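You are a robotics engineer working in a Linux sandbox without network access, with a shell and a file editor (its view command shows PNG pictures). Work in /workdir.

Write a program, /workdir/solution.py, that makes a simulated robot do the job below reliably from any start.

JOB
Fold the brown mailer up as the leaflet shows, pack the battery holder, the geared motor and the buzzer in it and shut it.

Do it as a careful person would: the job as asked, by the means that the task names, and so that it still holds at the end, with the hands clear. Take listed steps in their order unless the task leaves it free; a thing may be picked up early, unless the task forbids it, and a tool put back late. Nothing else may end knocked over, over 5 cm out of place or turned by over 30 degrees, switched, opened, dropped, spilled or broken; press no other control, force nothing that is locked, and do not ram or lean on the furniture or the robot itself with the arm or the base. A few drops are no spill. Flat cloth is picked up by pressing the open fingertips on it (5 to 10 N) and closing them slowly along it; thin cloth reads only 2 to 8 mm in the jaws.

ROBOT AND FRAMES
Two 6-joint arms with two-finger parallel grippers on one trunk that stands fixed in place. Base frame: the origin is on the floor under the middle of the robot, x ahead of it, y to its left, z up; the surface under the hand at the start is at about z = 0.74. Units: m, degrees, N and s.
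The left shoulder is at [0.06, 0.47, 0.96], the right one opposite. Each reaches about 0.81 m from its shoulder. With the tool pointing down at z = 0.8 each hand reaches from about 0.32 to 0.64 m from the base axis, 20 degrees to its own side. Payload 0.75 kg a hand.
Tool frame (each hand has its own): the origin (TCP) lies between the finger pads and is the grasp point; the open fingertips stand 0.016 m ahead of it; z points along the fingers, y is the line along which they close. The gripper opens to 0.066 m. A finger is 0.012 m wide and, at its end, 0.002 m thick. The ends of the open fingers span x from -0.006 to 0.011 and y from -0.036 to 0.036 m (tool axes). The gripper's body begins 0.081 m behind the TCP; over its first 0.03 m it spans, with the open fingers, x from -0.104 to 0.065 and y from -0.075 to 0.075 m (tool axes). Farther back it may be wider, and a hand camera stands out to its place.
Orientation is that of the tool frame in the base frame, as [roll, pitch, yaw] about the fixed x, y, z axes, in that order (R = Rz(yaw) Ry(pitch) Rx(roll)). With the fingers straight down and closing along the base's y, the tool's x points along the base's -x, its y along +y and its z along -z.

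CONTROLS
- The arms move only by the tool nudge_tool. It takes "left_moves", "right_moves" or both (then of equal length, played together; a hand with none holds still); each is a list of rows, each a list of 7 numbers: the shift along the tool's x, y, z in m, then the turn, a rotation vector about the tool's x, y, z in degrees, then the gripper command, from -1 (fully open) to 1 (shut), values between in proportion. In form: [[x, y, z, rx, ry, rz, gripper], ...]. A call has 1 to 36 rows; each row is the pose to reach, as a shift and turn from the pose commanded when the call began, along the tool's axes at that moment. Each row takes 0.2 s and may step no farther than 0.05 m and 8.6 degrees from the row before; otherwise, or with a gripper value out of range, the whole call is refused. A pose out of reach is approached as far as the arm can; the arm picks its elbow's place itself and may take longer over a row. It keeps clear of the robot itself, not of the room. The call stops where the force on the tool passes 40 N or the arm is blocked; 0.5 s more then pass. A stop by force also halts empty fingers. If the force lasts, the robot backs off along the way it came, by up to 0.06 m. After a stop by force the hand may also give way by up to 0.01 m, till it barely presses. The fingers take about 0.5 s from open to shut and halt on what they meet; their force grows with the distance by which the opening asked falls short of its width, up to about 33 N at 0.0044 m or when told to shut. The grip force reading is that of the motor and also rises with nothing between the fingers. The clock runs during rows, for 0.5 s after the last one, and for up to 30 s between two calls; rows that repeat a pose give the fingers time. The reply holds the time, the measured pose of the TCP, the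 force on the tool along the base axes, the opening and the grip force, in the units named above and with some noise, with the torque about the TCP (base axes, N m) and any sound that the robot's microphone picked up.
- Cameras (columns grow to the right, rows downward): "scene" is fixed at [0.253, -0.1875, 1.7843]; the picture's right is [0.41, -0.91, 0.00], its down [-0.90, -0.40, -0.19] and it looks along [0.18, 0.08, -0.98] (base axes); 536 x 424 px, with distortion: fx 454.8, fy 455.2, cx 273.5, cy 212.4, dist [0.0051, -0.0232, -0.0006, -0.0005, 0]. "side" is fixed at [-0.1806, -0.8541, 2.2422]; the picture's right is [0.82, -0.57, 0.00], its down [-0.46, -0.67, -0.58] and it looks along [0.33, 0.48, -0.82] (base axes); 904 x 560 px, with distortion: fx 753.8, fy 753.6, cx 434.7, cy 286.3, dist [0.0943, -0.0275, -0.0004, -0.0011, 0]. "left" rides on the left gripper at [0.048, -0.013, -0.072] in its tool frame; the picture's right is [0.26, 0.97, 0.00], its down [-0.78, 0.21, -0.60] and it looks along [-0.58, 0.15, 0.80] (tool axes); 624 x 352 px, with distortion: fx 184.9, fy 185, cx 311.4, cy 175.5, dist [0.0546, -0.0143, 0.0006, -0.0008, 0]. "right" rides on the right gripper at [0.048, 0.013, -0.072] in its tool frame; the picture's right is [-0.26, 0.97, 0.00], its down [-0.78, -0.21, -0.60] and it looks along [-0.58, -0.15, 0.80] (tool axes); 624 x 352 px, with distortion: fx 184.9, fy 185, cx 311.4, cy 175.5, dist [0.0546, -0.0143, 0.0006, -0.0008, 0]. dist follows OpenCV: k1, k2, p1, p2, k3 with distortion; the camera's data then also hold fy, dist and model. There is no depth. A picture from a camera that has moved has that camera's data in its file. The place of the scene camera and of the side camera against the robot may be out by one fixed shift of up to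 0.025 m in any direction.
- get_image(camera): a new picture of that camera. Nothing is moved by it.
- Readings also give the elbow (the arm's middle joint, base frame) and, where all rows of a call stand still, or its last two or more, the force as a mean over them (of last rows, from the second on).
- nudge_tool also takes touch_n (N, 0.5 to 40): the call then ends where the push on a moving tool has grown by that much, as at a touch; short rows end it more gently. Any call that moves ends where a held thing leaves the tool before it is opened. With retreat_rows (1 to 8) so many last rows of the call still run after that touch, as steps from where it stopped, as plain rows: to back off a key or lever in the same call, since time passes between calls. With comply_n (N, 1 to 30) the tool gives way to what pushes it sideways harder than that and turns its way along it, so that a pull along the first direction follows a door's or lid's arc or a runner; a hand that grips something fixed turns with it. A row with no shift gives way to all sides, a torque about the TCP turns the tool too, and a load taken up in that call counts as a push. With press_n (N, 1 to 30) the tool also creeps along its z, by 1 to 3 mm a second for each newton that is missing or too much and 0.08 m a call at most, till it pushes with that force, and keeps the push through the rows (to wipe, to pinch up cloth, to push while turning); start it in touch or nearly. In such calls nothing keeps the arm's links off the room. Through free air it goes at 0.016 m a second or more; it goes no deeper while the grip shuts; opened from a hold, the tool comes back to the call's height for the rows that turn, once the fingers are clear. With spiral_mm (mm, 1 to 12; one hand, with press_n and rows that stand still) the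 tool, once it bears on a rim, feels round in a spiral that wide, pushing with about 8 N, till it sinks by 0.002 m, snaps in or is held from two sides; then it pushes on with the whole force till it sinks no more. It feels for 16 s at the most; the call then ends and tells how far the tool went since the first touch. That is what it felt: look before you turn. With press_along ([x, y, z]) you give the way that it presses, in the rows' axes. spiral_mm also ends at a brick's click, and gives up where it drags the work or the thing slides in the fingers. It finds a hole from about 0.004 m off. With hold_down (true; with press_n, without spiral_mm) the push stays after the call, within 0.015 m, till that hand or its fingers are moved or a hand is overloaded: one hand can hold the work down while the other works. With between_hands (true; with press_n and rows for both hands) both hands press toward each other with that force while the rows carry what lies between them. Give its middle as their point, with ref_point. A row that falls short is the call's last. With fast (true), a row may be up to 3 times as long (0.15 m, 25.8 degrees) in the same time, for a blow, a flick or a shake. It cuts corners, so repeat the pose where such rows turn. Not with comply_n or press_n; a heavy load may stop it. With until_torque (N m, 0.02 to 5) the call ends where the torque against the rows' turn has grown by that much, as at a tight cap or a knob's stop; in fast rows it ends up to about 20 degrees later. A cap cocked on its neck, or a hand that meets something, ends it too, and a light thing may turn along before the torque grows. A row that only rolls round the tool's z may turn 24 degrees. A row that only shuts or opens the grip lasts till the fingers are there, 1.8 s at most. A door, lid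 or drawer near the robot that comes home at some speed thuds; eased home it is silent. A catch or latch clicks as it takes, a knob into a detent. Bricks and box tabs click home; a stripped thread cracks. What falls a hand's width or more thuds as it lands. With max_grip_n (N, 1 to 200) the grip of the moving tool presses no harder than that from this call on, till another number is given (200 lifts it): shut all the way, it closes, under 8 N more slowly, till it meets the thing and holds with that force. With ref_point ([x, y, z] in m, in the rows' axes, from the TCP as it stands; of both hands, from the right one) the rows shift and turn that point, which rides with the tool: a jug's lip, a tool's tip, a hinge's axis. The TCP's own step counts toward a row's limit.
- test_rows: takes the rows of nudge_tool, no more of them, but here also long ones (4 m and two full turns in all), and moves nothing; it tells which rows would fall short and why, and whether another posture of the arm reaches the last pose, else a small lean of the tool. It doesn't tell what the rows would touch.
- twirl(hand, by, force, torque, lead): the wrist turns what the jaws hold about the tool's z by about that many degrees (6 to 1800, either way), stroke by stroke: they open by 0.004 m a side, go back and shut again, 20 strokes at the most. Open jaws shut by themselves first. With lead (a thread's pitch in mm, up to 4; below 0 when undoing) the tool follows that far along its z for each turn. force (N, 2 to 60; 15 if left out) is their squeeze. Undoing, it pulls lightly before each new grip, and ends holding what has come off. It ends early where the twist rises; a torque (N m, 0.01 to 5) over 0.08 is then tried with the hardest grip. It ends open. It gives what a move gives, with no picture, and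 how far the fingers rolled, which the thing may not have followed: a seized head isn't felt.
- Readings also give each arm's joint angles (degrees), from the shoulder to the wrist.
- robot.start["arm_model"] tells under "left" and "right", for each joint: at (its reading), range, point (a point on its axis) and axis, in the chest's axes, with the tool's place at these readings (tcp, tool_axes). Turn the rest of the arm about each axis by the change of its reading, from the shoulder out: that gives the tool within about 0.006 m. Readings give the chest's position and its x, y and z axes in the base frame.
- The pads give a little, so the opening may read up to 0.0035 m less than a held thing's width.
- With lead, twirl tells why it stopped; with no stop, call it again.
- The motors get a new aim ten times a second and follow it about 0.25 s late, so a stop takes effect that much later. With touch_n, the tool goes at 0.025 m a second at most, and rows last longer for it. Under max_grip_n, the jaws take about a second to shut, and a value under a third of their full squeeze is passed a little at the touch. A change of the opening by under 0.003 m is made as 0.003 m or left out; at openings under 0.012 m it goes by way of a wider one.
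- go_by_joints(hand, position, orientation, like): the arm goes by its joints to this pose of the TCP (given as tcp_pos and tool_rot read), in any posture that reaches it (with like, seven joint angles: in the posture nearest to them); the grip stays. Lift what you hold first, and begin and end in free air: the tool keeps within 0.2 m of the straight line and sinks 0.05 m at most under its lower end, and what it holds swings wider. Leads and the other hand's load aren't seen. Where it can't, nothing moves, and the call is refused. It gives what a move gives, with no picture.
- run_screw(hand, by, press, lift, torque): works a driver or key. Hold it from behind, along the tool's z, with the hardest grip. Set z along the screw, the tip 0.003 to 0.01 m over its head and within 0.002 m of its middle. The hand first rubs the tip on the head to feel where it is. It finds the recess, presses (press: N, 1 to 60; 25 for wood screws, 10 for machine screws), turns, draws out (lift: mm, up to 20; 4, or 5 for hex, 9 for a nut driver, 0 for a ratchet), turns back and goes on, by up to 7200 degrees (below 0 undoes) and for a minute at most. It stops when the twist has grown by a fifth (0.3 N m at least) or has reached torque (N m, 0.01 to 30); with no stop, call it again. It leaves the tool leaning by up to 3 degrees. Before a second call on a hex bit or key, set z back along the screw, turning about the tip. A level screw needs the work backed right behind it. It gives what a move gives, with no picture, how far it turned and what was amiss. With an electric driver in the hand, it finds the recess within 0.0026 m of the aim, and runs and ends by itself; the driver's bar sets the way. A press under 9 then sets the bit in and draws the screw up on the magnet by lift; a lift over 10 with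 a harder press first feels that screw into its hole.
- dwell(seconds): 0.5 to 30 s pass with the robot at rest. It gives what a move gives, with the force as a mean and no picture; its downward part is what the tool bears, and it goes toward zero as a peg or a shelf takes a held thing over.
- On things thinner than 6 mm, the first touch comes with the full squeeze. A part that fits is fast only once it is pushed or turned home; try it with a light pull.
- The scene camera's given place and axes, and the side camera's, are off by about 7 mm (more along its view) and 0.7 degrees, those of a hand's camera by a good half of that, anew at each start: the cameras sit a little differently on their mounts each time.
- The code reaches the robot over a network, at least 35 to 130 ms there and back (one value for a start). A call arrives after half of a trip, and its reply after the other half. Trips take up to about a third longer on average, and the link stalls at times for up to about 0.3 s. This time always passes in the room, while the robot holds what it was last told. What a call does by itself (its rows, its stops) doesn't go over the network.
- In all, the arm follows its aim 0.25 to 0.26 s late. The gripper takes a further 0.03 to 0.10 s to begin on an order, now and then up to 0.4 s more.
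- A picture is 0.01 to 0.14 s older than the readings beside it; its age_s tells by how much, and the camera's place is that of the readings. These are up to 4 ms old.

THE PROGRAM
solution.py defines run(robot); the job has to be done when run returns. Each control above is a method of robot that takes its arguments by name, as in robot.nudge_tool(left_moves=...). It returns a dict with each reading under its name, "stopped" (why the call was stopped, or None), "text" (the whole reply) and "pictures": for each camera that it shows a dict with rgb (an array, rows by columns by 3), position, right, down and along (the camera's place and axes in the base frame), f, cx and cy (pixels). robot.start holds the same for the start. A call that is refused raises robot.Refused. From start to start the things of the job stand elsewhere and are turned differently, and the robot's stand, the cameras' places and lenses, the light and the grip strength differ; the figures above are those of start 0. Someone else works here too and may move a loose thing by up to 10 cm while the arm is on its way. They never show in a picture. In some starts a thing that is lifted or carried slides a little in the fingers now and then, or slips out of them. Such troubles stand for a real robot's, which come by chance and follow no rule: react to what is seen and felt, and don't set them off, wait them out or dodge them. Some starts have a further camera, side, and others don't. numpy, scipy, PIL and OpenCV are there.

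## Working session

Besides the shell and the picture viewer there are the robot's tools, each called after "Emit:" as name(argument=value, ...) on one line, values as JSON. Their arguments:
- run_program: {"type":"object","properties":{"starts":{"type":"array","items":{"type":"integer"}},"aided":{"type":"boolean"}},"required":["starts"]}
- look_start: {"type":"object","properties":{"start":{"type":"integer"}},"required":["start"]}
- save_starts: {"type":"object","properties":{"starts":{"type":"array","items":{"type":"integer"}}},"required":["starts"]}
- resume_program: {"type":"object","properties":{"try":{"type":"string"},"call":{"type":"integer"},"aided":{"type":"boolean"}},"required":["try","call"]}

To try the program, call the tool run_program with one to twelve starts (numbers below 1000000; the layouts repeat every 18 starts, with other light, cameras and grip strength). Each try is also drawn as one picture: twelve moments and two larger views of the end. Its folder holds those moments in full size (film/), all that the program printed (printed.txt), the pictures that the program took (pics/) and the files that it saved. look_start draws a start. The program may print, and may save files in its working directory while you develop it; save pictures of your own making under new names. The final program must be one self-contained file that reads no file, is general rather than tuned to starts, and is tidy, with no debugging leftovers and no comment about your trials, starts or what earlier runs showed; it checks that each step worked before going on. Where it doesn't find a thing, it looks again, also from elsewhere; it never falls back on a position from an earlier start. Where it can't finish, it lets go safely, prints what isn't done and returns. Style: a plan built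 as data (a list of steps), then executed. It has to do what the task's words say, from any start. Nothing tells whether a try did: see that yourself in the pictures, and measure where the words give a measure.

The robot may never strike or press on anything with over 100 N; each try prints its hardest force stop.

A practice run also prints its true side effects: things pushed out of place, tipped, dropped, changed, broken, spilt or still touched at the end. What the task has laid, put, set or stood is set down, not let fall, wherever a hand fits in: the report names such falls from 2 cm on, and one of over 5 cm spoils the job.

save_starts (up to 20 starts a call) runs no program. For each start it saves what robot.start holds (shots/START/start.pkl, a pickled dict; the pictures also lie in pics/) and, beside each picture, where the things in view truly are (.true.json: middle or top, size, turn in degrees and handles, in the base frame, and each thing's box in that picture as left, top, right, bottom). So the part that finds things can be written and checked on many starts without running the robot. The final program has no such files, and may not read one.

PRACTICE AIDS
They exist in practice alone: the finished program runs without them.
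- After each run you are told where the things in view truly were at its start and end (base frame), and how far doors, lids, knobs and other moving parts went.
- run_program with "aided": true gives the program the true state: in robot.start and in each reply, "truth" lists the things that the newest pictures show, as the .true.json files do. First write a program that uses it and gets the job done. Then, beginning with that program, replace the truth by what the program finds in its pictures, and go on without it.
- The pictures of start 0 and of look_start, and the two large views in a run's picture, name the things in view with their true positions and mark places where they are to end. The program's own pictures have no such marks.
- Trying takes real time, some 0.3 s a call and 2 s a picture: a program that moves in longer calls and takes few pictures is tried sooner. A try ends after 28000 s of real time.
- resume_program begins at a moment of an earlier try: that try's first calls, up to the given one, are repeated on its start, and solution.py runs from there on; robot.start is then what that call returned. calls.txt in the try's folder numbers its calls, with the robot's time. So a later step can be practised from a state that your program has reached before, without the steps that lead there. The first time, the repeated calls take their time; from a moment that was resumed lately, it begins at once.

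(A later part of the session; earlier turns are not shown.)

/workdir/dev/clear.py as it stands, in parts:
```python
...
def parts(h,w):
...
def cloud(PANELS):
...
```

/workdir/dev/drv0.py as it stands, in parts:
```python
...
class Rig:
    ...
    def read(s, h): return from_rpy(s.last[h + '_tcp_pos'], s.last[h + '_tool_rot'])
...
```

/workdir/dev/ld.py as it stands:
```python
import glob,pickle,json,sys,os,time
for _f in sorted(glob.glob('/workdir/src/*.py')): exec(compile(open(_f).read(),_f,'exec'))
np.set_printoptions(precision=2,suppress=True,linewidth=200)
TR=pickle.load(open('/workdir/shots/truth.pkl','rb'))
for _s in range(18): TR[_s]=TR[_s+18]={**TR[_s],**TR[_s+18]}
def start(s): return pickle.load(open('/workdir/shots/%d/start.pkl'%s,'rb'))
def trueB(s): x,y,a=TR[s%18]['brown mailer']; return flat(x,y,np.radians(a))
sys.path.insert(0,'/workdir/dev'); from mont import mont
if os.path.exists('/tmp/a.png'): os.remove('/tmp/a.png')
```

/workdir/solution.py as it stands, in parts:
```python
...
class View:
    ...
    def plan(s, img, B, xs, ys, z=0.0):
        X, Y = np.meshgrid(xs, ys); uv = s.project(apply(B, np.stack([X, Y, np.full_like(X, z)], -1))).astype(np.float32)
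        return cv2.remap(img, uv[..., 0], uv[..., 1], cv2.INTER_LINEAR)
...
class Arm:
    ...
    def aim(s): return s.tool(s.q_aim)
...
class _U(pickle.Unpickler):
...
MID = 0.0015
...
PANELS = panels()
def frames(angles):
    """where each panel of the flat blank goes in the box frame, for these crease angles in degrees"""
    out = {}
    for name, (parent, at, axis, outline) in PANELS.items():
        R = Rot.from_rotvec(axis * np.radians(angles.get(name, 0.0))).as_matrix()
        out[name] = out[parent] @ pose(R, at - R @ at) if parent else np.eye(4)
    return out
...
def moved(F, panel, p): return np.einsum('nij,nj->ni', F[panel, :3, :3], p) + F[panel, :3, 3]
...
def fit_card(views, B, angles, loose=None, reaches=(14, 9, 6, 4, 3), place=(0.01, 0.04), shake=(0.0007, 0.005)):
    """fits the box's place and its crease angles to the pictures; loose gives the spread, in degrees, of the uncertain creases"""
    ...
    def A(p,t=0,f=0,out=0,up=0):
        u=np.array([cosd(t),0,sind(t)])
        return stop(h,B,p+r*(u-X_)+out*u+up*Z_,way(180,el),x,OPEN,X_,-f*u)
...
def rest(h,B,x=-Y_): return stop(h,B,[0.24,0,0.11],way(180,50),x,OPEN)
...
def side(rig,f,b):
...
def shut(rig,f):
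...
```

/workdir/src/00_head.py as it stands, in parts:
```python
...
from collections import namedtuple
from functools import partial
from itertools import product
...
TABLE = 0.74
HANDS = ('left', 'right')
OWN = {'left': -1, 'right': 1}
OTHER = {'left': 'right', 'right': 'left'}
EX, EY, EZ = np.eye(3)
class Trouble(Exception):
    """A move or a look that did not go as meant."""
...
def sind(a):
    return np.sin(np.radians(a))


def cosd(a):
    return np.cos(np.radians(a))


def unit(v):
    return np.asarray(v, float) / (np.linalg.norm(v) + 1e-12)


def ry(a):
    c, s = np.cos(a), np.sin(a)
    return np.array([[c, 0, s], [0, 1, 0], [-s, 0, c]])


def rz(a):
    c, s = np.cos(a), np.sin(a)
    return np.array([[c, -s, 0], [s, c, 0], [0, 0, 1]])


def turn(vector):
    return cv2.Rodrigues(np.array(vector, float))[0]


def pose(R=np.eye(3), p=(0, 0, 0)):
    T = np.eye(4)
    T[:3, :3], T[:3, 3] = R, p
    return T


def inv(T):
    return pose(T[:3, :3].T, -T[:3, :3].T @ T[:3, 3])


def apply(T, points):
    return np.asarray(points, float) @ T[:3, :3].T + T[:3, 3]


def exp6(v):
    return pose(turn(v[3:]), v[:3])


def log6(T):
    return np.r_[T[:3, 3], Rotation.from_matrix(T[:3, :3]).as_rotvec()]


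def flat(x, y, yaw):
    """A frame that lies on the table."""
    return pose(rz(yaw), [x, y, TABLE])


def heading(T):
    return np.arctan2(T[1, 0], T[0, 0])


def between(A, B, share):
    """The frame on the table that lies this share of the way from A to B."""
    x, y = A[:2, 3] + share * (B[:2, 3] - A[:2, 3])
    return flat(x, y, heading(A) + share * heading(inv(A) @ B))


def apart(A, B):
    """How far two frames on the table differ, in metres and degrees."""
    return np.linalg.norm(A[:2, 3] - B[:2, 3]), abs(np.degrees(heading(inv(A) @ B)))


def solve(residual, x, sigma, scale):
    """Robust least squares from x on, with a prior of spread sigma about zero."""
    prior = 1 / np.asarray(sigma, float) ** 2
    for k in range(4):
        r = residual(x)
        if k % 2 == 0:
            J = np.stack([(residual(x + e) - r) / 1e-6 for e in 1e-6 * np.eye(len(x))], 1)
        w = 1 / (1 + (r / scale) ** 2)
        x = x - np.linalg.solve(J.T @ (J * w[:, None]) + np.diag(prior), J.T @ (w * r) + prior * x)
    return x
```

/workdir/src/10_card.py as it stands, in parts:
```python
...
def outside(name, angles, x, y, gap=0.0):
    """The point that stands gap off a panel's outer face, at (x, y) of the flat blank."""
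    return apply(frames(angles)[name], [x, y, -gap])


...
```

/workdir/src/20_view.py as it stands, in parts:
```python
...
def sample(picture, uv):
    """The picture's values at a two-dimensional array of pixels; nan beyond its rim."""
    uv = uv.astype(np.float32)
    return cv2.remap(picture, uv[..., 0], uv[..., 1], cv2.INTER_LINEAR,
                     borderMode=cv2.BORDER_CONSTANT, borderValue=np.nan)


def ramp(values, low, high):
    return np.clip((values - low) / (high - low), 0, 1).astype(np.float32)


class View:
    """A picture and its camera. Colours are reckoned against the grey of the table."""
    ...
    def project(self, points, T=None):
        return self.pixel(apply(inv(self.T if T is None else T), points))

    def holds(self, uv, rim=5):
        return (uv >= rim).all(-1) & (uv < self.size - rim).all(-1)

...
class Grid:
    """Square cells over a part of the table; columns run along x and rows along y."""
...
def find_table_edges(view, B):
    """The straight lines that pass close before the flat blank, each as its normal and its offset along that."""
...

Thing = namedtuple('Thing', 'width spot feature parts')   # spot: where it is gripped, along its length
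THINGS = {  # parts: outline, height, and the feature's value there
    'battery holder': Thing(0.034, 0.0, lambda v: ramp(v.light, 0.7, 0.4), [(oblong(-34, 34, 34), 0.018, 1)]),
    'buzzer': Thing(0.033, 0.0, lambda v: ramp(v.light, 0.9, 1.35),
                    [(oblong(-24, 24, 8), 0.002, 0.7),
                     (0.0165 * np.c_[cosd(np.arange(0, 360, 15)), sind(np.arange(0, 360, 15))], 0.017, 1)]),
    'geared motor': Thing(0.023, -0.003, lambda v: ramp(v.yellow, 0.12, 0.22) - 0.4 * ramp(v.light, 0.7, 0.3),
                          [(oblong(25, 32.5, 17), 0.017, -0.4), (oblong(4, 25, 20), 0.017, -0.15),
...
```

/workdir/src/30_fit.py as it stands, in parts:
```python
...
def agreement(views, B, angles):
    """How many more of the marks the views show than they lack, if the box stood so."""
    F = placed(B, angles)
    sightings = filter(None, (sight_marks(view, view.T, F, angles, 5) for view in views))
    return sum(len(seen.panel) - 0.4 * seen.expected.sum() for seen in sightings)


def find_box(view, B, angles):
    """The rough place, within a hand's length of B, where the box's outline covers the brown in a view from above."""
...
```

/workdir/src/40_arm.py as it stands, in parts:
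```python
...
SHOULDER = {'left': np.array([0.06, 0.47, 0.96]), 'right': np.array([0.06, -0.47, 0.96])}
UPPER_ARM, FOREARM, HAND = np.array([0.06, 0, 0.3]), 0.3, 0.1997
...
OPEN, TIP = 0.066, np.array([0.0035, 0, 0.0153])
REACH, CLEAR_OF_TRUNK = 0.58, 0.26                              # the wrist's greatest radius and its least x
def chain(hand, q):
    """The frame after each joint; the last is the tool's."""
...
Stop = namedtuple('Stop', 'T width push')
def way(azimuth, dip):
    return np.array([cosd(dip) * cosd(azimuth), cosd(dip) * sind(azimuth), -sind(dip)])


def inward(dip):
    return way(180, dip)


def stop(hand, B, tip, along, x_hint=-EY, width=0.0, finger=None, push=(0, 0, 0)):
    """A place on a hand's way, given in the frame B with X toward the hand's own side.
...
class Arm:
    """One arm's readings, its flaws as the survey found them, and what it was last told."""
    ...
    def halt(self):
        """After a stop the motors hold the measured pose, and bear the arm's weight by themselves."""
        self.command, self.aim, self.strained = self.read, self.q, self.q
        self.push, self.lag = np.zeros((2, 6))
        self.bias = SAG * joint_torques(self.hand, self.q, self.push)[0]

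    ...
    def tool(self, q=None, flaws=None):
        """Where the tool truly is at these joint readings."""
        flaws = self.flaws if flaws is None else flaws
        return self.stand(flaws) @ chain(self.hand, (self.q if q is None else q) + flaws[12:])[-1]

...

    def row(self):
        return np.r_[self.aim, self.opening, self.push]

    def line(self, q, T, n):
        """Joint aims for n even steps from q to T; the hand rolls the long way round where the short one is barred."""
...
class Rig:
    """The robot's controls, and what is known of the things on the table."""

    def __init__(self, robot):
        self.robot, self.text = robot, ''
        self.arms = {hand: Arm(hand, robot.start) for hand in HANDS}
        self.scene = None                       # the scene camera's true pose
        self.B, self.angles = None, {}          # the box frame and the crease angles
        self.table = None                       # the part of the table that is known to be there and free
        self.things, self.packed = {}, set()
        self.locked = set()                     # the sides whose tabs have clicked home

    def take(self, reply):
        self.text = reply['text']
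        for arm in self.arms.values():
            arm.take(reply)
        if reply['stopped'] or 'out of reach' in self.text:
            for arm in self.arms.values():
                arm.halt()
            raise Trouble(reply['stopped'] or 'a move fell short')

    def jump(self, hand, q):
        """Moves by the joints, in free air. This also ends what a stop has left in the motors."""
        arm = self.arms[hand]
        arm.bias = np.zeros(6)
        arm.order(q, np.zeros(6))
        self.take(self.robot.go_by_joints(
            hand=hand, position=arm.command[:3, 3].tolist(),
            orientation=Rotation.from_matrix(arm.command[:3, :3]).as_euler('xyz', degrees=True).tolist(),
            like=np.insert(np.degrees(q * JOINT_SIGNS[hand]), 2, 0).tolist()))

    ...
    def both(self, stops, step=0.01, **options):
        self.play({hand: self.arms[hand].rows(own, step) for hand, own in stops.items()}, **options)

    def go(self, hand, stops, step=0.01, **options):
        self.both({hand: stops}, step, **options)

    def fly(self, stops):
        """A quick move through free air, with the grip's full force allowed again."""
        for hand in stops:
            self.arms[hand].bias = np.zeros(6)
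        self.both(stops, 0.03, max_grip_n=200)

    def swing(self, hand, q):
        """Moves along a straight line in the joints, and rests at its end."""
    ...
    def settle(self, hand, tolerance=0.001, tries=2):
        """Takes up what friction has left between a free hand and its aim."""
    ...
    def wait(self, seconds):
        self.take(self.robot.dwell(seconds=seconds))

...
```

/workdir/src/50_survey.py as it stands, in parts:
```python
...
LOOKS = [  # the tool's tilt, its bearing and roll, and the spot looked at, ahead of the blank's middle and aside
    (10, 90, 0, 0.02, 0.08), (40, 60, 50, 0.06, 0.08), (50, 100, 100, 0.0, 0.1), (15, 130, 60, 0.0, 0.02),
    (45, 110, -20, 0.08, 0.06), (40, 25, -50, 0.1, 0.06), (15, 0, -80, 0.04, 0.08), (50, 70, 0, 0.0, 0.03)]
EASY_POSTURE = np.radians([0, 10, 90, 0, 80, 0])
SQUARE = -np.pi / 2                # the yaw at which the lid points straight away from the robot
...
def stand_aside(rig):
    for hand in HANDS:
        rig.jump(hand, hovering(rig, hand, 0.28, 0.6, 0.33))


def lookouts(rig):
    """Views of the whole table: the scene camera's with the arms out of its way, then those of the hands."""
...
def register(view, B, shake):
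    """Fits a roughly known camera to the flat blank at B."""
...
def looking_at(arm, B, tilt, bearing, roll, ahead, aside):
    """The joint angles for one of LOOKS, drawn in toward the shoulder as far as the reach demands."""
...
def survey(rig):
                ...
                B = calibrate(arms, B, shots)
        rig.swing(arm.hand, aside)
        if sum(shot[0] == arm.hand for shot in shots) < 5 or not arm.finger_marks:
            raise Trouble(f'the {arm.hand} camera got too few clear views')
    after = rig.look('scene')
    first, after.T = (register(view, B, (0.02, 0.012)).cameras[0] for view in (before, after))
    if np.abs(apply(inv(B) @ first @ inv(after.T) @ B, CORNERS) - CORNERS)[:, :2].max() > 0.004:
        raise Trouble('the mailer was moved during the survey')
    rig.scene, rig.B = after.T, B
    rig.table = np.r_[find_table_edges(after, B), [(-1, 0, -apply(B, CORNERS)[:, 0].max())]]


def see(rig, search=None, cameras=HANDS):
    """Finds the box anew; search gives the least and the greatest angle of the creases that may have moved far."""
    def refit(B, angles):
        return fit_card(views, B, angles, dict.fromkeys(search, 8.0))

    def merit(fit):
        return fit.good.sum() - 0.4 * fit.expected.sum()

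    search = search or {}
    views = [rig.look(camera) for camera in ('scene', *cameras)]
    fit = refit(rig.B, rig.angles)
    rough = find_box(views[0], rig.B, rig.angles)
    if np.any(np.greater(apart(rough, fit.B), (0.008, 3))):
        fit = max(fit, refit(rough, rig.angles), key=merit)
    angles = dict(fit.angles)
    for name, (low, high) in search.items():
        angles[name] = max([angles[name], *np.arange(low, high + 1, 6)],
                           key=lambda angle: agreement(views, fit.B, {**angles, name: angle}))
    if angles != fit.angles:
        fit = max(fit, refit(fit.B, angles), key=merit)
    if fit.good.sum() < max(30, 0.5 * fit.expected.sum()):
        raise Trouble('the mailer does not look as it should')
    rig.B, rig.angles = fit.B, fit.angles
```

```bash
cd /workdir && python3 - <<'E'
s=open('src/40_arm.py').read()
i=s.index("    def __init__(self, robot):\n        self.robot, self.text"); j=s.index("    def jump(self")
s=s[:i]+'''    def __init__(self, robot):
        self.robot = robot
        self.arms = {hand: Arm(hand, robot.start) for hand in HANDS}
        self.clicks = 0
        self.scene = None                       # the scene camera's true pose
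        self.table = None                       # lines that bound the part of the table that is known to be free
        self.B, self.angles = None, {}          # the box frame and the crease angles
        self.unsure, self.locked = [], set()    # creases that have moved since the last look, and that cannot move
        self.things, self.packed = {}, {}       # where each thing lies on the table, and its slot in the box

    def expect(self, angles):
        """Notes the angles at which creases should come to rest, for the next look to test."""
        self.angles.update(angles)
        self.unsure = [name for name in CREASES if name in angles or name in self.unsure]

    def take(self, reply):
        self.clicks += reply['text'].count('click')
        for arm in self.arms.values():
            arm.take(reply)
        if reply['stopped'] or 'out of reach' in reply['text']:
            for arm in self.arms.values():
                arm.halt()
            raise Trouble(reply['stopped'] or 'a move fell short')

'''+s[j:]
s=s.replace('''    def row(self):
''','''    def shifted(self, by, width=None):
        """The stop that lies this far from the present aim, without any push."""
        return Stop(pose(p=by) @ self.tool(self.aim), self.opening if width is None else width, np.zeros(6))

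    def row(self):
''')
open('src/40_arm.py','w').write(s)
s=open('src/50_survey.py').read()
i=s.index("def see(rig")
s=s[:i]+'''def see(rig, hands=HANDS):
    """Finds the box and its crease angles anew, with the scene camera and the cameras of these hands."""
    def merit(fit):
        return fit.good.sum() - 0.4 * fit.expected.sum()

    views = [rig.look(camera) for camera in ('scene', *hands)]
    loose = {**dict.fromkeys(rig.unsure, 8.0), **dict.fromkeys(rig.locked, 0.3)}
    fit = fit_card(views, rig.B, rig.angles, loose)
    rough = find_box(views[0], rig.B, rig.angles)
    if not close(rough, fit.B, 0.008, 3):
        fit = max(fit, fit_card(views, rough, rig.angles, loose), key=merit)
    angles = dict(fit.angles)
    for name in rig.unsure:
        angles[name] = max([angles[name], *np.arange(0, rig.angles[name] + 25, 5)],
                           key=lambda angle: agreement(views, fit.B, {**angles, name: angle})
                           - 0.03 * abs(angle - rig.angles[name]))
    if angles != fit.angles:
        fit = max(fit, fit_card(views, fit.B, angles, loose), key=merit)
    if fit.good.sum() < max(25, 0.45 * fit.expected.sum()):
        raise Trouble('the mailer does not look as it should')
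    rig.B, rig.angles, rig.unsure = fit.B, fit.angles, []


def confirm(rig, *hands):
    """Looks once more before a touch, since the box may have been moved while the arm was on its way."""
    believed = rig.B
    see(rig, hands)
    if not close(believed, rig.B, 0.02, 8):
        raise Trouble('the mailer is no longer where it was')


def find_things(rig, names=THINGS):
    for name in names:
        rig.things.pop(name, None)
    for view in lookouts(rig):
        for name in set(names) - set(rig.things):
            place, likeness = find_thing(view, name)
            if likeness > LIKE_ENOUGH:
                rig.things[name] = place
        if set(names) <= set(rig.things):
            return
    raise Trouble('not to be seen: ' + ', '.join(set(names) - set(rig.things)))


'''
s=s.replace("EASY_POSTURE =","LIKE_ENOUGH = 0.74\nEASY_POSTURE =").replace("rig.scene, rig.B = after.T, B","rig.scene, rig.B, rig.angles = after.T, B, dict.fromkeys(CREASES, 0.0)")
open('src/50_survey.py','w').write(s)
s=open('src/00_head.py').read()
i=s.index("def apart("); j=s.index("def solve(")
s=s[:i]+'''def close(A, B, metres, degrees):
    return np.linalg.norm(A[:2, 3] - B[:2, 3]) < metres and abs(np.degrees(heading(inv(A) @ B))) < degrees


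'''+s[j:]
open('src/00_head.py','w').write(s)
E
cat > src/60_table.py <<'E'
# ---------------------------------------------------------------- making room on the table

def squared(B):
    """The box frame turned by quarters, so that its X points to the robot's right."""
    return B @ pose(rz(-np.pi / 2 * np.round((heading(B) - SQUARE) / (np.pi / 2))))


def side_of(y):
    return 'left' if y > 0 else 'right'


def lid_side(rig):
    return side_of(rig.B[1, 1])


def margin(rig, points):
    """How far points lie within the free part of the table."""
    return (points[..., :2] @ rig.table[:, :2].T - rig.table[:, 2]).min(-1)


def radius(hand, points):
    return np.linalg.norm(points[..., :2] - SHOULDER[hand][:2], axis=-1)


def strain(hand, W, wrists):
    """By how much the worst of a wrist's places, given with X toward its own side, is out of its range."""
    points = apply(W, [(OWN[hand] * X, Y, 0) for X, Y in wrists])
    return max(0, radius(hand, points).max() - REACH, CLEAR_OF_TRUNK - points[:, 0].min())


def station(rig, x, y, wrists, feet, one_wrist=((0.3, 0),)):
    """The squared frame nearest to x and y at which the wrists reach their places and the feet are on the table."""
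    def cost(place):
        W = flat(*place)
        faults = (sum(strain(hand, W, wrists) for hand in HANDS) + min(strain(hand, W, one_wrist) for hand in HANDS)
                  + 0.5 * max(0, -margin(rig, apply(W, [(s * X, Y, 0) for X, Y in feet for s in (1, -1)])).min()))
        return 20 * faults + np.linalg.norm((place - ideal) * [1, 1, 0.2])

    ideal = np.array([x, y, SQUARE])
    shifts = product(np.arange(-0.04, 0.075, 0.005), np.arange(-0.1, 0.105, 0.01), np.radians(np.arange(-18, 19, 3)))
    return flat(*min((ideal + shift for shift in shifts), key=cost))


BEHIND_LID = ((0.33, 0.25),)


def choose_stations(rig):
    """Where to fold the front wall, with the lid pointing to the nearer side, and where to do the rest."""
    s = OWN[lid_side(rig)]
    sideways = station(rig, 0.35, 0.05 * s, [(0.06, 0.014), (0.45, -0.04)], [(0.05, -0.05), (0.055, SIDE_END)])
    rig.sideways = sideways @ pose(rz(-s * np.pi / 2))
    rig.bench = station(rig, 0.37, 0, [(0.43, -0.02), (0.32, -0.07), (0.075, -0.11), (0, -0.035)],
                        [(0.05, -0.045), (0.16, -0.02)], BEHIND_LID)


def pressing(hand, point, height, force=0.0, toward=(0, 0)):
    """Shut fingertips over a point, set to press and drag; the tool leans as the trunk and the reach demand."""
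    wrist = point + [np.interp(point[0], [0.2, 0.36], [0.09, 0]), -0.07 * OWN[hand]]
    wrist -= unit(wrist - SHOULDER[hand][:2]) * max(0, radius(hand, wrist) - REACH + 0.02)
    ahead, left = (point - wrist) / 0.215
    own = np.array([[0, -OWN[hand]], [1, 0]])
    along = [*own @ [ahead, left], -np.sqrt(max(1 - ahead ** 2 - left ** 2, 0.3))]
    return stop(hand, flat(*point, SQUARE), height * EZ, along, push=force * np.r_[0.5 * own @ unit(toward), -1])


def drag(rig, tracks, height, force):
    """Presses each hand's fingertips on what lies at the start of its track, and draws that along."""
    def ends(i, *stages):
        return {hand: [pressing(hand, track[i], height + up, press) for up, press in stages]
                for hand, track in tracks.items()}

    rig.fly(ends(0, (0.04, 0), (0.009, 0)))
    rig.both(ends(0, (0.001, 0), (0, force)), 0.004)
    rig.both({hand: [pressing(hand, b, height, force, b - a) for a, b in zip(track, track[1:])]
              for hand, track in tracks.items()}, 0.008)
    rig.both(ends(-1, (0, force), (0.001, 0), (0.06, 0)), 0.015)


def distance_to_track(points, a, b):
    share = np.clip(((points - a) * (b - a)).sum(-1) / (((b - a) ** 2).sum(-1) + 1e-9), 0, 1)
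    return np.linalg.norm(a + share[..., None] * (b - a) - points, axis=-1)


def room(rig, points):
    """How far points lie outside all that the blank and the fingers will sweep over."""
    shares = np.linspace(0, 1, 9)
    swept = [apply(between(rig.B, rig.sideways, share), CORNERS) for share in shares]
    swept += [apply(between(rig.sideways, rig.bench, share), CORNERS[CORNERS[:, 1] < 0.13]) for share in shares]
    swept += [apply(rig.sideways, [(0, 0.35, 0)]), apply(rig.bench, [(-0.3, -0.02, 0), (0.3, -0.02, 0)])]
    hull = cv2.convexHull(np.concatenate(swept)[:, :2].astype(np.float32))
    return np.array([-cv2.pointPolygonTest(hull, tuple(map(float, point)), True) for point in points])


def handiness(B, points):
    """How far points lie within the patch from which an upright hand can pick things up beside the box at B."""
    return np.min([0.55 - np.minimum(*(radius(hand, points) for hand in HANDS)), points[:, 0] - 0.31,
                   np.abs((points - B[:2, 3]) @ B[:2, 0]) - 0.27], 0)


def free_spots(rig, name):
    """The places, nearest first, to which a thing can be slid in a straight line."""
    here = rig.things[name][:2, 3]
    spots = Grid((0.3, -0.52), (0.7, 0.53), 0.01).points.reshape(-1, 2)
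    ok = (margin(rig, spots) > 0.045) & (radius(side_of(here[1]), spots) < 0.68) & (spots[:, 1] * here[1] > 0)
    for other in set(rig.things) - {name}:
        there = rig.things[other][:2, 3]
        ok &= np.linalg.norm(spots - there, axis=1) > 0.1
        ok &= distance_to_track(there, here, spots) > min(0.07, np.linalg.norm(there - here) - 0.001)
    return spots[ok][np.argsort(np.linalg.norm(spots[ok] - here, axis=1))]


def hover_over(rig, name, above):
    """Brings a hand over a thing and looks at it from there, following if it has been moved. Returns the hand."""
    hand = side_of(rig.things[name][1, 3])
    for _ in range(3):
        believed = rig.things[name][:2, 3]
        rig.fly({hand: above(hand, rig.things[name])._replace(width=OPEN)})
        place, likeness = find_thing(rig.look(hand), name, (believed - 0.16, believed + 0.16))
        if likeness < LIKE_ENOUGH:
            break
        rig.things[name] = place
        if np.linalg.norm(place[:2, 3] - believed) < 0.02:
            return hand
    del rig.things[name]
    raise Trouble(f'the {name} is no longer where it was')


def slide(rig, name, choose):
    """Slides a thing over the table to the one of its free spots that choose picks."""
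    def above(hand, place):
        return pressing(hand, place[:2, 3], 0.08)

    hand = hover_over(rig, name, above)
    place = rig.things[name]
    top = apply(place, [THINGS[name].top, 0, 0])[:2]
    drag(rig, {hand: np.linspace(top, choose(free_spots(rig, name)), 9)}, 0.018, 8)
    rig.things[name] = flat(*rig.arms[hand].tool()[:2, 3], heading(place))
    hover_over(rig, name, above)


def in_the_way(rig):
    return [name for name in THINGS if name not in rig.things or room(rig, [rig.things[name][:2, 3]])[0] < 0.04]


def make_room(rig):
    def choose(spots):
        clear = room(rig, spots) > 0.065
        if not clear.any():
            raise Trouble('there is no room beside the mailer')
        return spots[np.argmax(clear * (1 + (handiness(rig.bench, spots) > 0.02)))]

    find_things(rig)
    for name in sorted(in_the_way(rig), key=lambda name: -abs(rig.things[name][1, 3])):
        slide(rig, name, choose)


def turn_blank(rig):
    """Drags the flat blank round with both hands, a part of the way at a time."""
    def tracks():
        share = min(1, np.radians(35) / (abs(heading(inv(rig.B) @ rig.sideways)) + 1e-9))
        places = [between(rig.B, rig.sideways, k) for k in np.linspace(0, share, 7)]
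        forward = np.clip(0.28 - rig.B[0, 3], 0, 0.08)
        spots = {hand: np.clip([forward, -0.13 * OWN[hand], 0] @ places[3][:3, :3], [-0.13, -0.1, 0], [0.13, 0.11, 0])
                 for hand in HANDS}
        return {hand: [apply(B, spot)[:2] for B in places] for hand, spot in spots.items()}

    for _ in range(6):
        rig.fly({hand: pressing(hand, track[0], 0.06) for hand, track in tracks().items()})
        confirm(rig)
        drag(rig, tracks(), 2 * MID, 15)
        rig.B = between(rig.B, rig.sideways, min(1, np.radians(35) / (abs(heading(inv(rig.B) @ rig.sideways)) + 1e-9)))
        see(rig)
        if lies_sideways(rig):
            return watch(rig)


def lies_sideways(rig):
    return close(rig.B, rig.sideways, 0.012, 4)


E
cat > src/70_fold.py <<'E'
# ---------------------------------------------------------------- holding the box

def post(rig, hand, x_hint=-EY):
    """Where a hand waits beside the box, with its camera on it; it waits higher if the lid points its way."""
    if -OWN[hand] * rig.B[1, 1] > 0.7:
        return stop(hand, squared(rig.B), [0.33, 0, 0.27], inward(65), x_hint, OPEN)
    return stop(hand, squared(rig.B), [0.24, 0, 0.11], inward(50), x_hint, OPEN)


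def watch(rig):
    rig.fly({hand: post(rig, hand) for hand in HANDS})
    see(rig)


def pin(rig, hand, X, Y, dip, x_hint=-EY, width=0.0):
    """Holds the card down on the table with the fingertips."""
    def at(height, force=0):
        return stop(hand, squared(rig.B), [X, Y, height], inward(dip), x_hint, width, push=-force * EZ)

    rig.fly({hand: at(0.05)})
    confirm(rig)
    rig.go(hand, at(0.012), 0.02)
    rig.go(hand, [at(0.0045), at(0.0038, 23)], 0.004)
    confirm(rig, OTHER[hand])


def pin_side(rig, hand):
    """Pins a flat side panel with both fingertips, so that the box cannot turn."""
    rig.fly({hand: post(rig, hand, EX)})
    pin(rig, hand, 0.158, 0, 46, EX, OPEN)


def unpin(rig, hand, height=0.05):
    rig.go(hand, [rig.arms[hand].shifted(up * EZ) for up in (0.001, height)], 0.015)


def on_front(hand, B, X, dip, width=0.0, height=0.038, wall=90, lift=0.0, force=0.0):
    """The fingers astride the front wall, which stands at the angle wall."""
    upward = np.array([0, -cosd(wall), sind(wall)])
    return stop(hand, B, [X, -WALL_Y, MID + lift] + height * upward, -sind(dip) * upward - cosd(dip) * EX, EX, width,
                push=-force * EZ)


def take_front(rig, hand, at, squeeze):
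    """Grips the front wall from above; at gives the hand's stops for a place of the box."""
    rig.fly({hand: at(rig.B, width=0.04, height=0.09)})
    confirm(rig, OTHER[hand])
    rig.go(hand, at(rig.B, width=0.04), 0.015)
    rig.settle(hand)
    rig.go(hand, [at(rig.B)] * 4, max_grip_n=squeeze)


def leave_front(rig, hand, at, B):
    rig.go(hand, [at(B), at(B, width=0.03), at(B, width=0.03), at(B, width=0.03, height=0.09)], 0.02, max_grip_n=200)


# ---------------------------------------------------------------- the front and back walls

def ray(angle):
    return np.array([cosd(angle), 0, sind(angle)])


def scooping(hand, W, X, Y, height):
    """The lower of the open fingers close over the table, to slide under a raised edge."""
    return stop(hand, W, [X, Y, height], inward(40), width=OPEN, finger=EX)


def under_flap(hand, W, crease, length, Y, angle, dip, depth, force, width):
    """The lower finger behind a flap that stands at this angle, its tip by depth within the flap's edge."""
    tip = [crease, Y, MID] + length * ray(angle) - depth * ray(max(angle, dip - 6)) - 0.0028 * ray(angle + 90)
    return stop(hand, W, tip, inward(dip), width=width, finger=EX, push=force * ray(angle + 90))


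def pry_tuck(rig, hand):
    """Levers the tuck up, one fingertip on the lid and one at the edge, so that a finger can get under it."""
    def at(lean, width, force=0, up=0.0):
        return stop(hand, squared(rig.B), [TUCK_Y - 0.002, 0, 2 * MID + up], inward(88.3 + lean), width=0.064,
                    finger=-EX, push=-force * EZ)._replace(width=width)

    rig.fly({hand: at(0, OPEN, up=0.05)})
    confirm(rig, hand)
    rig.go(hand, at(0, OPEN, up=0.012), 0.02)
    rig.go(hand, at(0, OPEN, up=0.004), 0.004)
    rig.settle(hand, 0.0005, 3)
    rig.go(hand, [at(0, OPEN), at(0, OPEN, 20)], 0.003)
    rig.go(hand, [at(0, 0, 20)] * 2, max_grip_n=13)
    rig.expect({'tuck': 9})
    rig.go(hand, [at(12, 0, 16), at(34, 0, 16)], 0.004)
    rig.go(hand, [at(12, 0, 16), at(12, OPEN, 10), at(12, OPEN), at(12, OPEN, up=0.04)])
    see(rig)


def raise_back(rig):
    """Carries the tuck's edge up and over, so that the lid levers the back wall off the table."""
    def carrying(angle, force):
        dip, depth = np.interp(angle, [0, 30, 110], [40, 26, 20]), np.interp(angle, [30, 70], [0.019, 0.03])
        return under_flap(hand, W, WALL_Y, TUCK_END - WALL_Y, 0, angle, dip, depth, force, OPEN)

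    hand = lid_side(rig)
    if rig.angles['tuck'] < 8:
        pry_tuck(rig, hand)
    if outside('tuck', rig.angles, 0, TUCK_END)[2] < 0.004:
        raise Trouble('the tuck did not come up')
    pin(rig, OTHER[hand], 0.015, 0, 58)
    W = squared(rig.B)
    rig.fly({hand: scooping(hand, W, 0.335, 0, 0.025)})
    rig.go(hand, scooping(hand, W, 0.312, 0, 0.0025), 0.02)
    rig.settle(hand)
    rig.go(hand, scooping(hand, W, 0.286, 0, 0.0025))
    rig.expect({'back': 52, 'lid': 1, 'tuck': 12})
    rig.go(hand, [carrying(angle, 1.7) for angle in range(6, 111, 8)], 0.015)
    rig.wait(8)
    rig.go(hand, [carrying(angle, 0) for angle in range(102, 39, -10)], 0.025)
    unpin(rig, OTHER[hand])
    rig.fly({hand: rig.arms[hand].shifted(0.09 * rig.B[:3, 1])})
    watch(rig)


def fold_front(rig):
    """Rocks the box back by its lid, gets a finger under the front wall and folds that over."""
    def on_lid(length, angle):
        return stop(holder, squared(rig.B), WALL_Y * EX + length * ray(slope + angle), inward(95))

    def folding(angle, force):
        dip, width = np.interp(angle, [15, 90, 150], [40, 28, 30]), np.interp(angle, [30, 90], [OPEN, 0.03])
        return under_flap(hand, squared(rig.B), WALL_Y, WALL_HEIGHT, -0.04, angle, dip, 0.018, force, width)

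    def low(X, height):
        return scooping(hand, squared(rig.B), X, -0.04, height)

    holder = lid_side(rig)
    hand = OTHER[holder]
    slope = rig.angles['back'] + 0.72 * rig.angles['lid']
    rig.fly({hand: [low(0.2, 0.09), low(0.18, 0.02)], holder: [on_lid(0.28, 12), on_lid(0.22, 9)]})
    confirm(rig)
    rig.go(holder, on_lid(0.22, -9), 0.008)
    rig.go(hand, [low(0.145, 0.005), low(0.108, 0.005)])
    rig.go(holder, on_lid(0.22, 9))
    rig.angles['front'] = 11
    pin(rig, holder, 0.011, 0.014, 76)
    rig.expect({'front': 87})
    rig.go(hand, [folding(angle, 6) for angle in range(15, 151, 15)], 0.006)
    rig.wait(30)
    rig.go(hand, [folding(angle, 0) for angle in range(135, 74, -15)] + [low(0.16, 0.07)], 0.012)
    unpin(rig, holder, 0.2)
    watch(rig)


def carry_to_bench(rig):
    """Lifts the box by its front wall and sets it down with the lid away from the robot."""
    hand = OTHER[lid_side(rig)]
    at = partial(on_front, hand, X=0, dip=90, wall=rig.angles['front'])
    rig.fly({hand: stop(hand, squared(rig.B), [0.16, -0.04, 0.12], -EZ, width=0.04)})
    take_front(rig, hand, at, 20)
    rig.go(hand, [at(between(rig.B, rig.bench, share), lift=0.012) for share in np.linspace(0, 1, 5)], 0.012)
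    rig.B = rig.bench
    rig.go(hand, at(rig.B), 0.005)
    leave_front(rig, hand, at, rig.B)
    rig.fly({hand: post(rig, hand, EX)})
    watch(rig)


def fold_back(rig):
    """Pushes the lid over from behind, close to the back wall, until that wall will stand upright."""
    def behind(angle, force=0, gap=0.0, out=0.0):
        X, Y, off, azimuth, dip = (np.interp(angle, [45, 95, 120, 145], values) for values in (
            (0.11, 0.09, 0.075, 0.075), (0.164, 0.154, 0.144, 0.144), (0.01, 0.004, 0.003, 0.003),
            (198, 205, 205, 195), (9, 12, 20, 30)))
        angles = {'back': angle, 'lid': np.interp(angle, [120, 146], [lid + 4, 2]) if force else lid}
        return stop(hand, rig.B, outside('lid', angles, X + out, Y, off + gap), way(azimuth, dip), -EZ,
                    push=force * frames(angles)['lid'][:3, 2])

    hand = min(('right', 'left'), key=lambda hand: radius(hand, apply(rig.B, [0.33 * OWN[hand], 0.25, 0])))
    pin_side(rig, OTHER[hand])
    first, lid = rig.angles['back'], rig.angles['lid']
    rig.fly({hand: [post(rig, hand, EX), behind(first, gap=0.012, out=0.07), behind(first, gap=0.012)]})
    rig.expect({'back': 84, 'lid': lid})
    rig.go(hand, [behind(angle, 4) for angle in np.linspace(first, 146, 11)[1:]], 0.012)
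    rig.wait(30)
    rig.go(hand, [behind(angle) for angle in range(130, 69, -15)] + [behind(70, out=0.09)], 0.02)
    unpin(rig, OTHER[hand])
    watch(rig)


# ---------------------------------------------------------------- the ears and the sides

def sweep_flap(rig, hand, name, at, force):
    """Over-folds an upright flap with the side of the shut fingers; at gives their stop for each of its angles."""
    first = rig.angles[name]
    rig.fly({hand: [at(first, gap=0.013, out=0.05), at(first, gap=0.013)]})
    rig.expect({name: 92})
    rig.go(hand, [at(angle, force) for angle in np.linspace(first, 150, 13)[1:]], 0.008)
    rig.wait(30)
    rig.go(hand, [at(angle) for angle in (135, 120, 100, 78)] + [at(78, out=0.07)], 0.02)


def finger_gap(angle):
    """How far the fingertips' middle stands off an upright flap that they touch."""
    return np.interp(angle, [0, 30, 90, 150], [0.009, 0.005, 0.0005, 0.004])


def fold_ears(rig, hand):
    def at(wall, angle, force=0, gap=0.0, out=0.0):
        name = f'right {wall} ear'
        angles = {wall: rig.angles[wall], name: angle}
        Y, azimuth = (0.0705, 180 - 0.08 * angle) if wall == 'back' else (-0.0705, 186)
        tip = outside(name, angles, 0.138, Y, finger_gap(angle) + gap) + out * np.array([1, 0, 0.6])
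        return stop(hand, rig.B, tip, way(azimuth, 38), push=force * frames(angles)[name][:3, 2])

    pin_side(rig, OTHER[hand])
    for wall in ('back', 'front'):
        if rig.angles[f'{hand} {wall} ear'] < EAR_FOLDED:
            sweep_flap(rig, hand, f'{hand} {wall} ear', partial(at, wall), 3)
    unpin(rig, OTHER[hand])
    watch(rig)


def on_inner(outer, top, inner, X, Y, gap=0.001):
    return outside('right inner', {'right outer': outer, 'right top': top, 'right inner': inner}, X, Y, gap)


def prebend_side(rig, hand):
    """With a finger under the side's end, stands the side up, bends its inner wall over, and lets it spring back."""
    def raising(angle):
        dip, width = np.interp(angle, [10, 96], [40, 28]), np.interp(angle, [30, 90], [OPEN, 0.04])
        return under_flap(hand, rig.B, SIDE_X, SIDE_END - SIDE_X, -0.02, angle, dip, 0.025, 2, width)

    rig.expect({f'{hand} outer': 45, f'{hand} top': 35})
    rig.go(hand, [raising(angle) for angle in range(8, 97, 8)], 0.012)
    rig.go(hand, [stop(hand, rig.B, on_inner(90, roll / 2, roll / 2, 0.213, -0.02, 0.0015), inward(28), width=0.04,
                       finger=EX, push=3 * ray(180 + roll)) for roll in (30, 45, 60, 75, 85)], 0.008)
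    rig.wait(5)
    rig.go(hand, [stop(hand, rig.B, on_inner(outer, top, 0, 0.205, 0.004), inward(28))
                  for outer, top in ((90, 80), (90, 80), (70, 60), (48, 42), (30, 30))])


def seat_back(rig, hand):
    """Nudges the back wall upright by the lid's wing, for the side can only close over an ear that stands square."""
    def at(X, Y):
        return stop(hand, rig.B, [X, Y, 0.125], inward(25))

    rig.go(hand, [at(0.23, 0.02), at(0.18, 0.117), at(0.125, 0.117)], 0.02)
    rig.go(hand, at(0.125, 0.047), 0.006)
    rig.go(hand, [at(0.125, 0.09), at(0.17, 0.09), at(0.23, 0.02)], 0.015)
    rig.expect({'back': 85})


def roll_side(rig, hand):
    """Rolls the inner wall over the ears and down, then squeezes and rocks it until its tabs click into the base."""
    def astride(outer, roll, gap=0.0, shut=False, lean=0, up=0.0, out=0.0):
        top = np.interp(roll, [0, 30, 105], [0, 20, 90])
        X, Y = np.interp(roll, [60, 180], [0.034, 0.054]), np.interp(roll, [60, 180], [0.004, 0.012])
        tip = on_inner(outer, top, roll - top, INNER_X + X, Y, 0.001 + gap)
        dip = np.interp(roll, [50, 90, 130, 160], [34, 56, 82, 96]) - lean
        width = 0.06 if outer < 90 else min((0.1008 + gap - tip[0]) / sind(dip) - 0.002, 0.064)
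        skew = np.interp(dip, [55, 80], [0, 35])
        return stop(hand, rig.B, tip + [out, 0, up] + shut * width / 2 * way(0, 90 - dip),
                    cosd(skew) * inward(dip) + sind(skew) * EY, width=0.0 if shut else width, finger=-EX)

    rig.clicks = 0
    rig.go(hand, [astride(28, 28), astride(45, 40)], 0.012)
    rig.expect({f'{hand} outer': 55, f'{hand} top': 50, f'{hand} inner': 50})
    rig.go(hand, [astride(60, 45), astride(75, 50), astride(89.9, 54)], 0.006)
    rig.go(hand, [astride(90, roll) for roll in (65, 78, 90, 103, 116, 130, 145, 160, 166)], 0.006)
    rig.go(hand, [astride(90, 172, shut=True)] * 4, max_grip_n=200)
    for lean in (8, 16, 0, 16, 0, 20, 0):
        if rig.clicks < 2:
            rig.go(hand, [astride(90, 178, shut=True, lean=lean)] * 2)
    if rig.clicks:
        square = {'front': 90, 'back': 90, f'{hand} front ear': 90, f'{hand} back ear': 90,
                  f'{hand} outer': 90, f'{hand} top': 81, f'{hand} inner': 99}
        rig.angles.update(square)
        rig.locked |= set(square) - {'front', 'back'}
        rig.unsure = []
    free = partial(astride, 90, 180, gap=0.01, lean=7)
    rig.go(hand, [astride(90, 180, shut=True, lean=7), free()])
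    rig.go(hand, [free(), free(up=0.075), free(up=0.085, out=0.08)], 0.015)


def fold_side(rig, hand):
    """One hand holds the box by its front wall, and lifts it to let the other under the flat side."""
    holder = OTHER[hand]
    at, low = partial(on_front, holder, X=0.035, dip=66, height=0.04), partial(scooping, hand, rig.bench, Y=-0.02)
    rig.fly({holder: post(rig, holder, EX)})
    take_front(rig, holder, at, 20)
    rig.go(holder, [at(rig.B, lift=0.024), at(rig.bench, lift=0.024)], 0.008)
    rig.B = rig.bench
    rig.angles['front'] = 89
    lies_flat = rig.angles[f'{hand} outer'] < 25
    if lies_flat:
        rig.fly({hand: [low(0.28, height=0.03), low(0.275, height=0.012)]})
        rig.go(hand, [low(0.255, height=0.007), low(0.22, height=0.007)])
        rig.angles[f'{hand} outer'] += 6
    rig.go(holder, [at(rig.bench), at(rig.bench, force=10)], 0.005)
    confirm(rig, hand)
    if lies_flat:
        prebend_side(rig, hand)
    if f'{holder} inner' not in rig.locked:
        seat_back(rig, hand)
    roll_side(rig, hand)
    leave_front(rig, holder, at, rig.bench)
    rig.fly({holder: post(rig, holder, EX)})
    watch(rig)


E
cat > src/80_pack.py <<'E'
# ---------------------------------------------------------------- packing

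SLOT_PITCH, SLOT_Y, OVER_WALLS = 0.042, -0.006, 0.09


def gripping(place, spot, height, width=0.0):
    """The fingertips across a thing at this place, the tool leaning a little so that its camera clears the lid."""
    T = place @ pose(ry(np.radians(172)) @ rz(np.pi), [spot, 0, height]) @ pose(p=-TIP)
    return Stop(T, width, np.zeros(6))


def covered(view, place):
    """The share of the box's floor at this place that does not show as plain card."""
    patch = Grid((-0.012, -0.008), (0.012, 0.008), 0.002)
    uv = view.project(apply(place, np.dstack([patch.points, np.full(patch.shape, 0.018)])))
    return np.nan_to_num(sample(1 - view.brown * ramp(view.yellow, 0.2, 0.14), uv)).mean()


def pack(rig, name):
    """Picks a thing up across its width and sets it down on the box's floor, lengthwise from front to back."""
    def either_way(hand, place):
        ways = [place @ pose(rz(yaw), [thing.spot, 0, 0]) for yaw in (0, np.pi)]
        return max(ways, key=lambda T: T[:2, 0] @ rz(OWN[hand] * np.pi / 2)[:2, :2] @ (T[:, 3] - [*SHOULDER[hand], 0])[:2])

    def above(hand, place):
        if handiness(rig.B, place[None, :2, 3])[0] < -0.01:
            raise Trouble(f'the {name} lies awkwardly')
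        return gripping(either_way(hand, place), 0, 0.075)

    def choose(spots):
        handy = np.minimum(handiness(rig.B, spots), 0.025)
        if not (handy > -0.01).any():
            raise Trouble(f'there is no place from which to pick up the {name}')
        return spots[handy.argmax()]

    def still_held():
        if not thing.width - 0.007 < arm.width < 0.05:
            raise Trouble(f'the {name} is not in the fingers')

    thing = THINGS[name]
    if name not in rig.things:
        find_things(rig, [name])
    if handiness(rig.B, rig.things[name][None, :2, 3])[0] < 0:
        slide(rig, name, choose)
    hand = hover_over(rig, name, above)
    arm, place = rig.arms[hand], either_way(hand, rig.things.pop(name))
    rig.go(hand, gripping(place, 0, 0.03, OPEN), 0.02)
    rig.settle(hand)
    rig.go(hand, gripping(place, 0, 0.005, thing.width + 0.024), 0.006)
    rig.go(hand, [gripping(place, 0, 0.005)] * 4, max_grip_n=20)
    still_held()
    slot = next(s * OWN[hand] for s in (1, 0, -1) if s * OWN[hand] not in rig.packed.values())

    def over(X):
        return rig.B @ pose(rz(np.pi / 2), [X, SLOT_Y, 0])

    rig.go(hand, [gripping(place, 0, 0.03), gripping(over(0.27 * OWN[hand]), 0, 0.035)], 0.015)
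    confirm(rig, OTHER[hand])
    still_held()
    goal = over(slot * SLOT_PITCH)
    rig.go(hand, [gripping(over(0.15 * OWN[hand]), 0, OVER_WALLS), gripping(goal, 0, OVER_WALLS)], 0.015)
    rig.settle(hand, 0.0015)
    rig.go(hand, gripping(goal, 0, 0.03), 0.012)
    rig.go(hand, gripping(goal, 0, 0.0085), 0.005)
    still_held()
    width = arm.width + 0.007
    rig.go(hand, [gripping(goal, 0, 0.0085, width)] * 3)
    rig.go(hand, gripping(goal, 0, OVER_WALLS, width), 0.012)
    if covered(rig.look(hand), goal) > 0.4:
        rig.packed[name] = slot
    rig.fly({hand: gripping(over(0.27 * OWN[hand]), 0, 0.1, OPEN)})


# ---------------------------------------------------------------- the lid

def fold_wing(rig, hand):
    def at(angle, force=0, gap=0.0, out=0.0):
        give = force * np.interp(angle, [0, 20, 50, 90, 150], [0, 3, 2.5, 0, -2])
        angles = {'back': 90, 'lid': lean + give, 'right wing': angle}
        return stop(hand, rig.B, outside('right wing', angles, 0.133, 0.183, finger_gap(angle) + gap) + out * EX,
                    way(182 - 0.08 * angle, 25), push=force * frames(angles)['right wing'][:3, 2])

    def along_front(B):
        return [post(rig, holder, EX), on_front(holder, B, 0.16, 70, 0.04, 0.12, 78),
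                on_front(holder, B, 0, 84, 0.04, 0.105, 80)]

    holder = OTHER[hand]
    hold = partial(on_front, holder, X=0.01, dip=84)
    rig.fly({holder: along_front(rig.B), hand: post(rig, hand)})
    take_front(rig, holder, hold, 200)
    rig.go(holder, [hold(rig.B, lift=0.004), hold(rig.bench, lift=0.004), hold(rig.bench), hold(rig.bench, force=18)],
           0.008)
    rig.B = rig.bench
    confirm(rig, hand)
    lean = lid_lean(rig)
    sweep_flap(rig, hand, f'{hand} wing', at, 4)
    leave_front(rig, holder, hold, rig.bench)
    rig.fly({holder: along_front(rig.bench)[::-1]})
    watch(rig)


def lid_lean(rig):
    return rig.angles['back'] + rig.angles['lid'] - 90


def on_cover(name, lid, tuck, X, Y):
    return outside(name, {'back': 90, 'lid': lid, 'tuck': tuck}, X, Y)


def fold_tuck(rig, hand='right'):
    """Presses the tuck's edge down with the back of a finger, along the upright lid."""
    def at(lid, tuck, force=0.0, up=0.0, out=0.0):
        down = np.array([0, sind(16), -cosd(16)])
        along, across = sind(19) * down - cosd(19) * EX, cosd(19) * down + sind(19) * EX
        tip = on_cover('tuck', lean + lid, tuck, 0.068, TUCK_END) + [out, 0, up] + 0.036 * along - 0.018 * across
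        return stop(hand, rig.B, tip, along, np.cross(down, EX), push=force * down)

    lean, first = lid_lean(rig), rig.angles['tuck']
    rig.fly({hand: at(0, first, up=0.02, out=0.13)})
    confirm(rig, *HANDS)
    lean, first = lid_lean(rig), rig.angles['tuck']
    rig.fly({hand: at(0, first, up=0.015)})
    rig.expect({'lid': rig.angles['lid'], 'tuck': 57})
    rig.go(hand, [at(0, first), at(2, first + 3, 8)], 0.005)
    rig.go(hand, [at(np.interp(tuck, [15, 35], [2, 9]), tuck, np.interp(tuck, [25, 70], [11, 5.5]))
                  for tuck in np.linspace(first, 112, 13)[1:]], 0.006)
    rig.wait(1)
    rig.go(hand, [at(5, 80, 2), at(0, 50), at(0, 50, up=0.03), at(0, 50, up=0.03, out=0.16)], 0.015)
    watch(rig)


def shut_lid(rig, hand='right'):
    """Pinches the tuck toward the lid, steers it in behind the front wall, and presses the lid home."""
    def ridge(lid, tuck, force=0, gap=0.0, back=0.0, X=0.04):
        P, Q = on_cover('lid', lid, tuck, X, TUCK_Y - 0.031), on_cover('tuck', lid, tuck, X, TUCK_Y + 0.031)
        into, skew = np.cross(unit(P - Q), EX), np.interp(lid + tuck / 2, [30, 66, 113], [58, 45, 15])
        return stop(hand, rig.B, (P + Q) / 2 - back * into, cosd(skew) * into - sind(skew) * EX, EX,
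                    min(np.linalg.norm(P - Q) + gap, OPEN), push=-force * EZ)

    def on_top(lid, force=0, up=0.0):
        return stop(hand, rig.B, on_cover('lid', lid, 0, 0, 0.225) + up * EZ, inward(65), EX, push=-force * EZ)

    lean, first = lid_lean(rig), rig.angles['tuck']
    rig.fly({hand: [ridge(lean, first, gap=1, back=0.05, X=X) for X in (0.2, 0.14)]})
    confirm(rig, OTHER[hand])
    rig.fly({hand: ridge(lean, first, gap=1, back=0.035)})
    rig.go(hand, [ridge(lean, first, gap=1), ridge(lean + 3, first + 5, 2)], 0.008)
    rig.expect({'lid': 90, 'tuck': 88})
    rig.go(hand, [ridge(lean + 8, tuck, 5) for tuck in (80, 92, 104, 116)], 0.005)
    rig.go(hand, [ridge(lid, 116, 4) for lid in np.linspace(lean + 8, 70, 10)[1:]], 0.006)
    rig.go(hand, [ridge(72, 100, 3), ridge(72, 100, gap=0.01, back=0.04)], 0.006)
    rig.go(hand, on_top(60, up=0.03), 0.02)
    rig.go(hand, [on_top(70, 2), on_top(80, 4), on_top(90, 5), on_top(91, 15)], 0.006)
    rig.wait(30)
    rig.go(hand, [on_top(90), on_top(90, up=0.08)])
    rig.wait(5)
    watch(rig)


E
cat > src/90_run.py <<'E'
# ---------------------------------------------------------------- the plan

Step = namedtuple('Step', 'what act done')
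EAR_FOLDED, TRIES = 72, 4


def folded(least, *creases):
    return lambda rig: not rig.unsure and all(rig.angles[name] >= least for name in creases)


def build_plan():
    return [
        Step('find the mailer', survey, lambda rig: rig.B is not None),
        Step('choose where to work', choose_stations, lambda rig: rig.bench is not None),
        Step('make room for folding', make_room, lambda rig: not in_the_way(rig)),
        Step('turn the blank sideways', turn_blank, lies_sideways),
        Step('raise the back wall', raise_back, folded(38, 'back')),
        Step('fold the front wall up', fold_front, folded(74, 'front')),
        Step('turn the box back', carry_to_bench, lambda rig: close(rig.B, rig.bench, 0.025, 8)),
        Step('fold the back wall up', fold_back, folded(74, 'back')),
        *(Step(f'fold the {hand} ears in', partial(fold_ears, hand=hand),
               folded(EAR_FOLDED, f'{hand} front ear', f'{hand} back ear')) for hand in ('right', 'left')),
        *(Step(f'fold the {hand} side and lock it', partial(fold_side, hand=hand),
               lambda rig, hand=hand: f'{hand} inner' in rig.locked) for hand in ('right', 'left')),
        *(Step(f'pack the {name}', partial(pack, name=name), lambda rig, name=name: name in rig.packed)
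          for name in THINGS),
        *(Step(f'fold the {hand} wing', partial(fold_wing, hand=hand), folded(80, f'{hand} wing'))
          for hand in ('right', 'left')),
        Step('fold the tuck', fold_tuck, folded(42, 'tuck')),
        Step('shut the lid', shut_lid, folded(84, 'lid'))]


def withdraw(rig):
    """Eases off, lets go, and draws both hands out of the work and aside."""
    def loosened(arm):
        return arm.shifted(np.zeros(3), min(arm.width + 0.012, OPEN))

    def backed_off(arm):
        back = -0.06 * arm.tool()[:3, 2]
        return arm.shifted([max(back[0], 0), *back[1:]])

    def lifted(arm):
        T = arm.tool(arm.aim)
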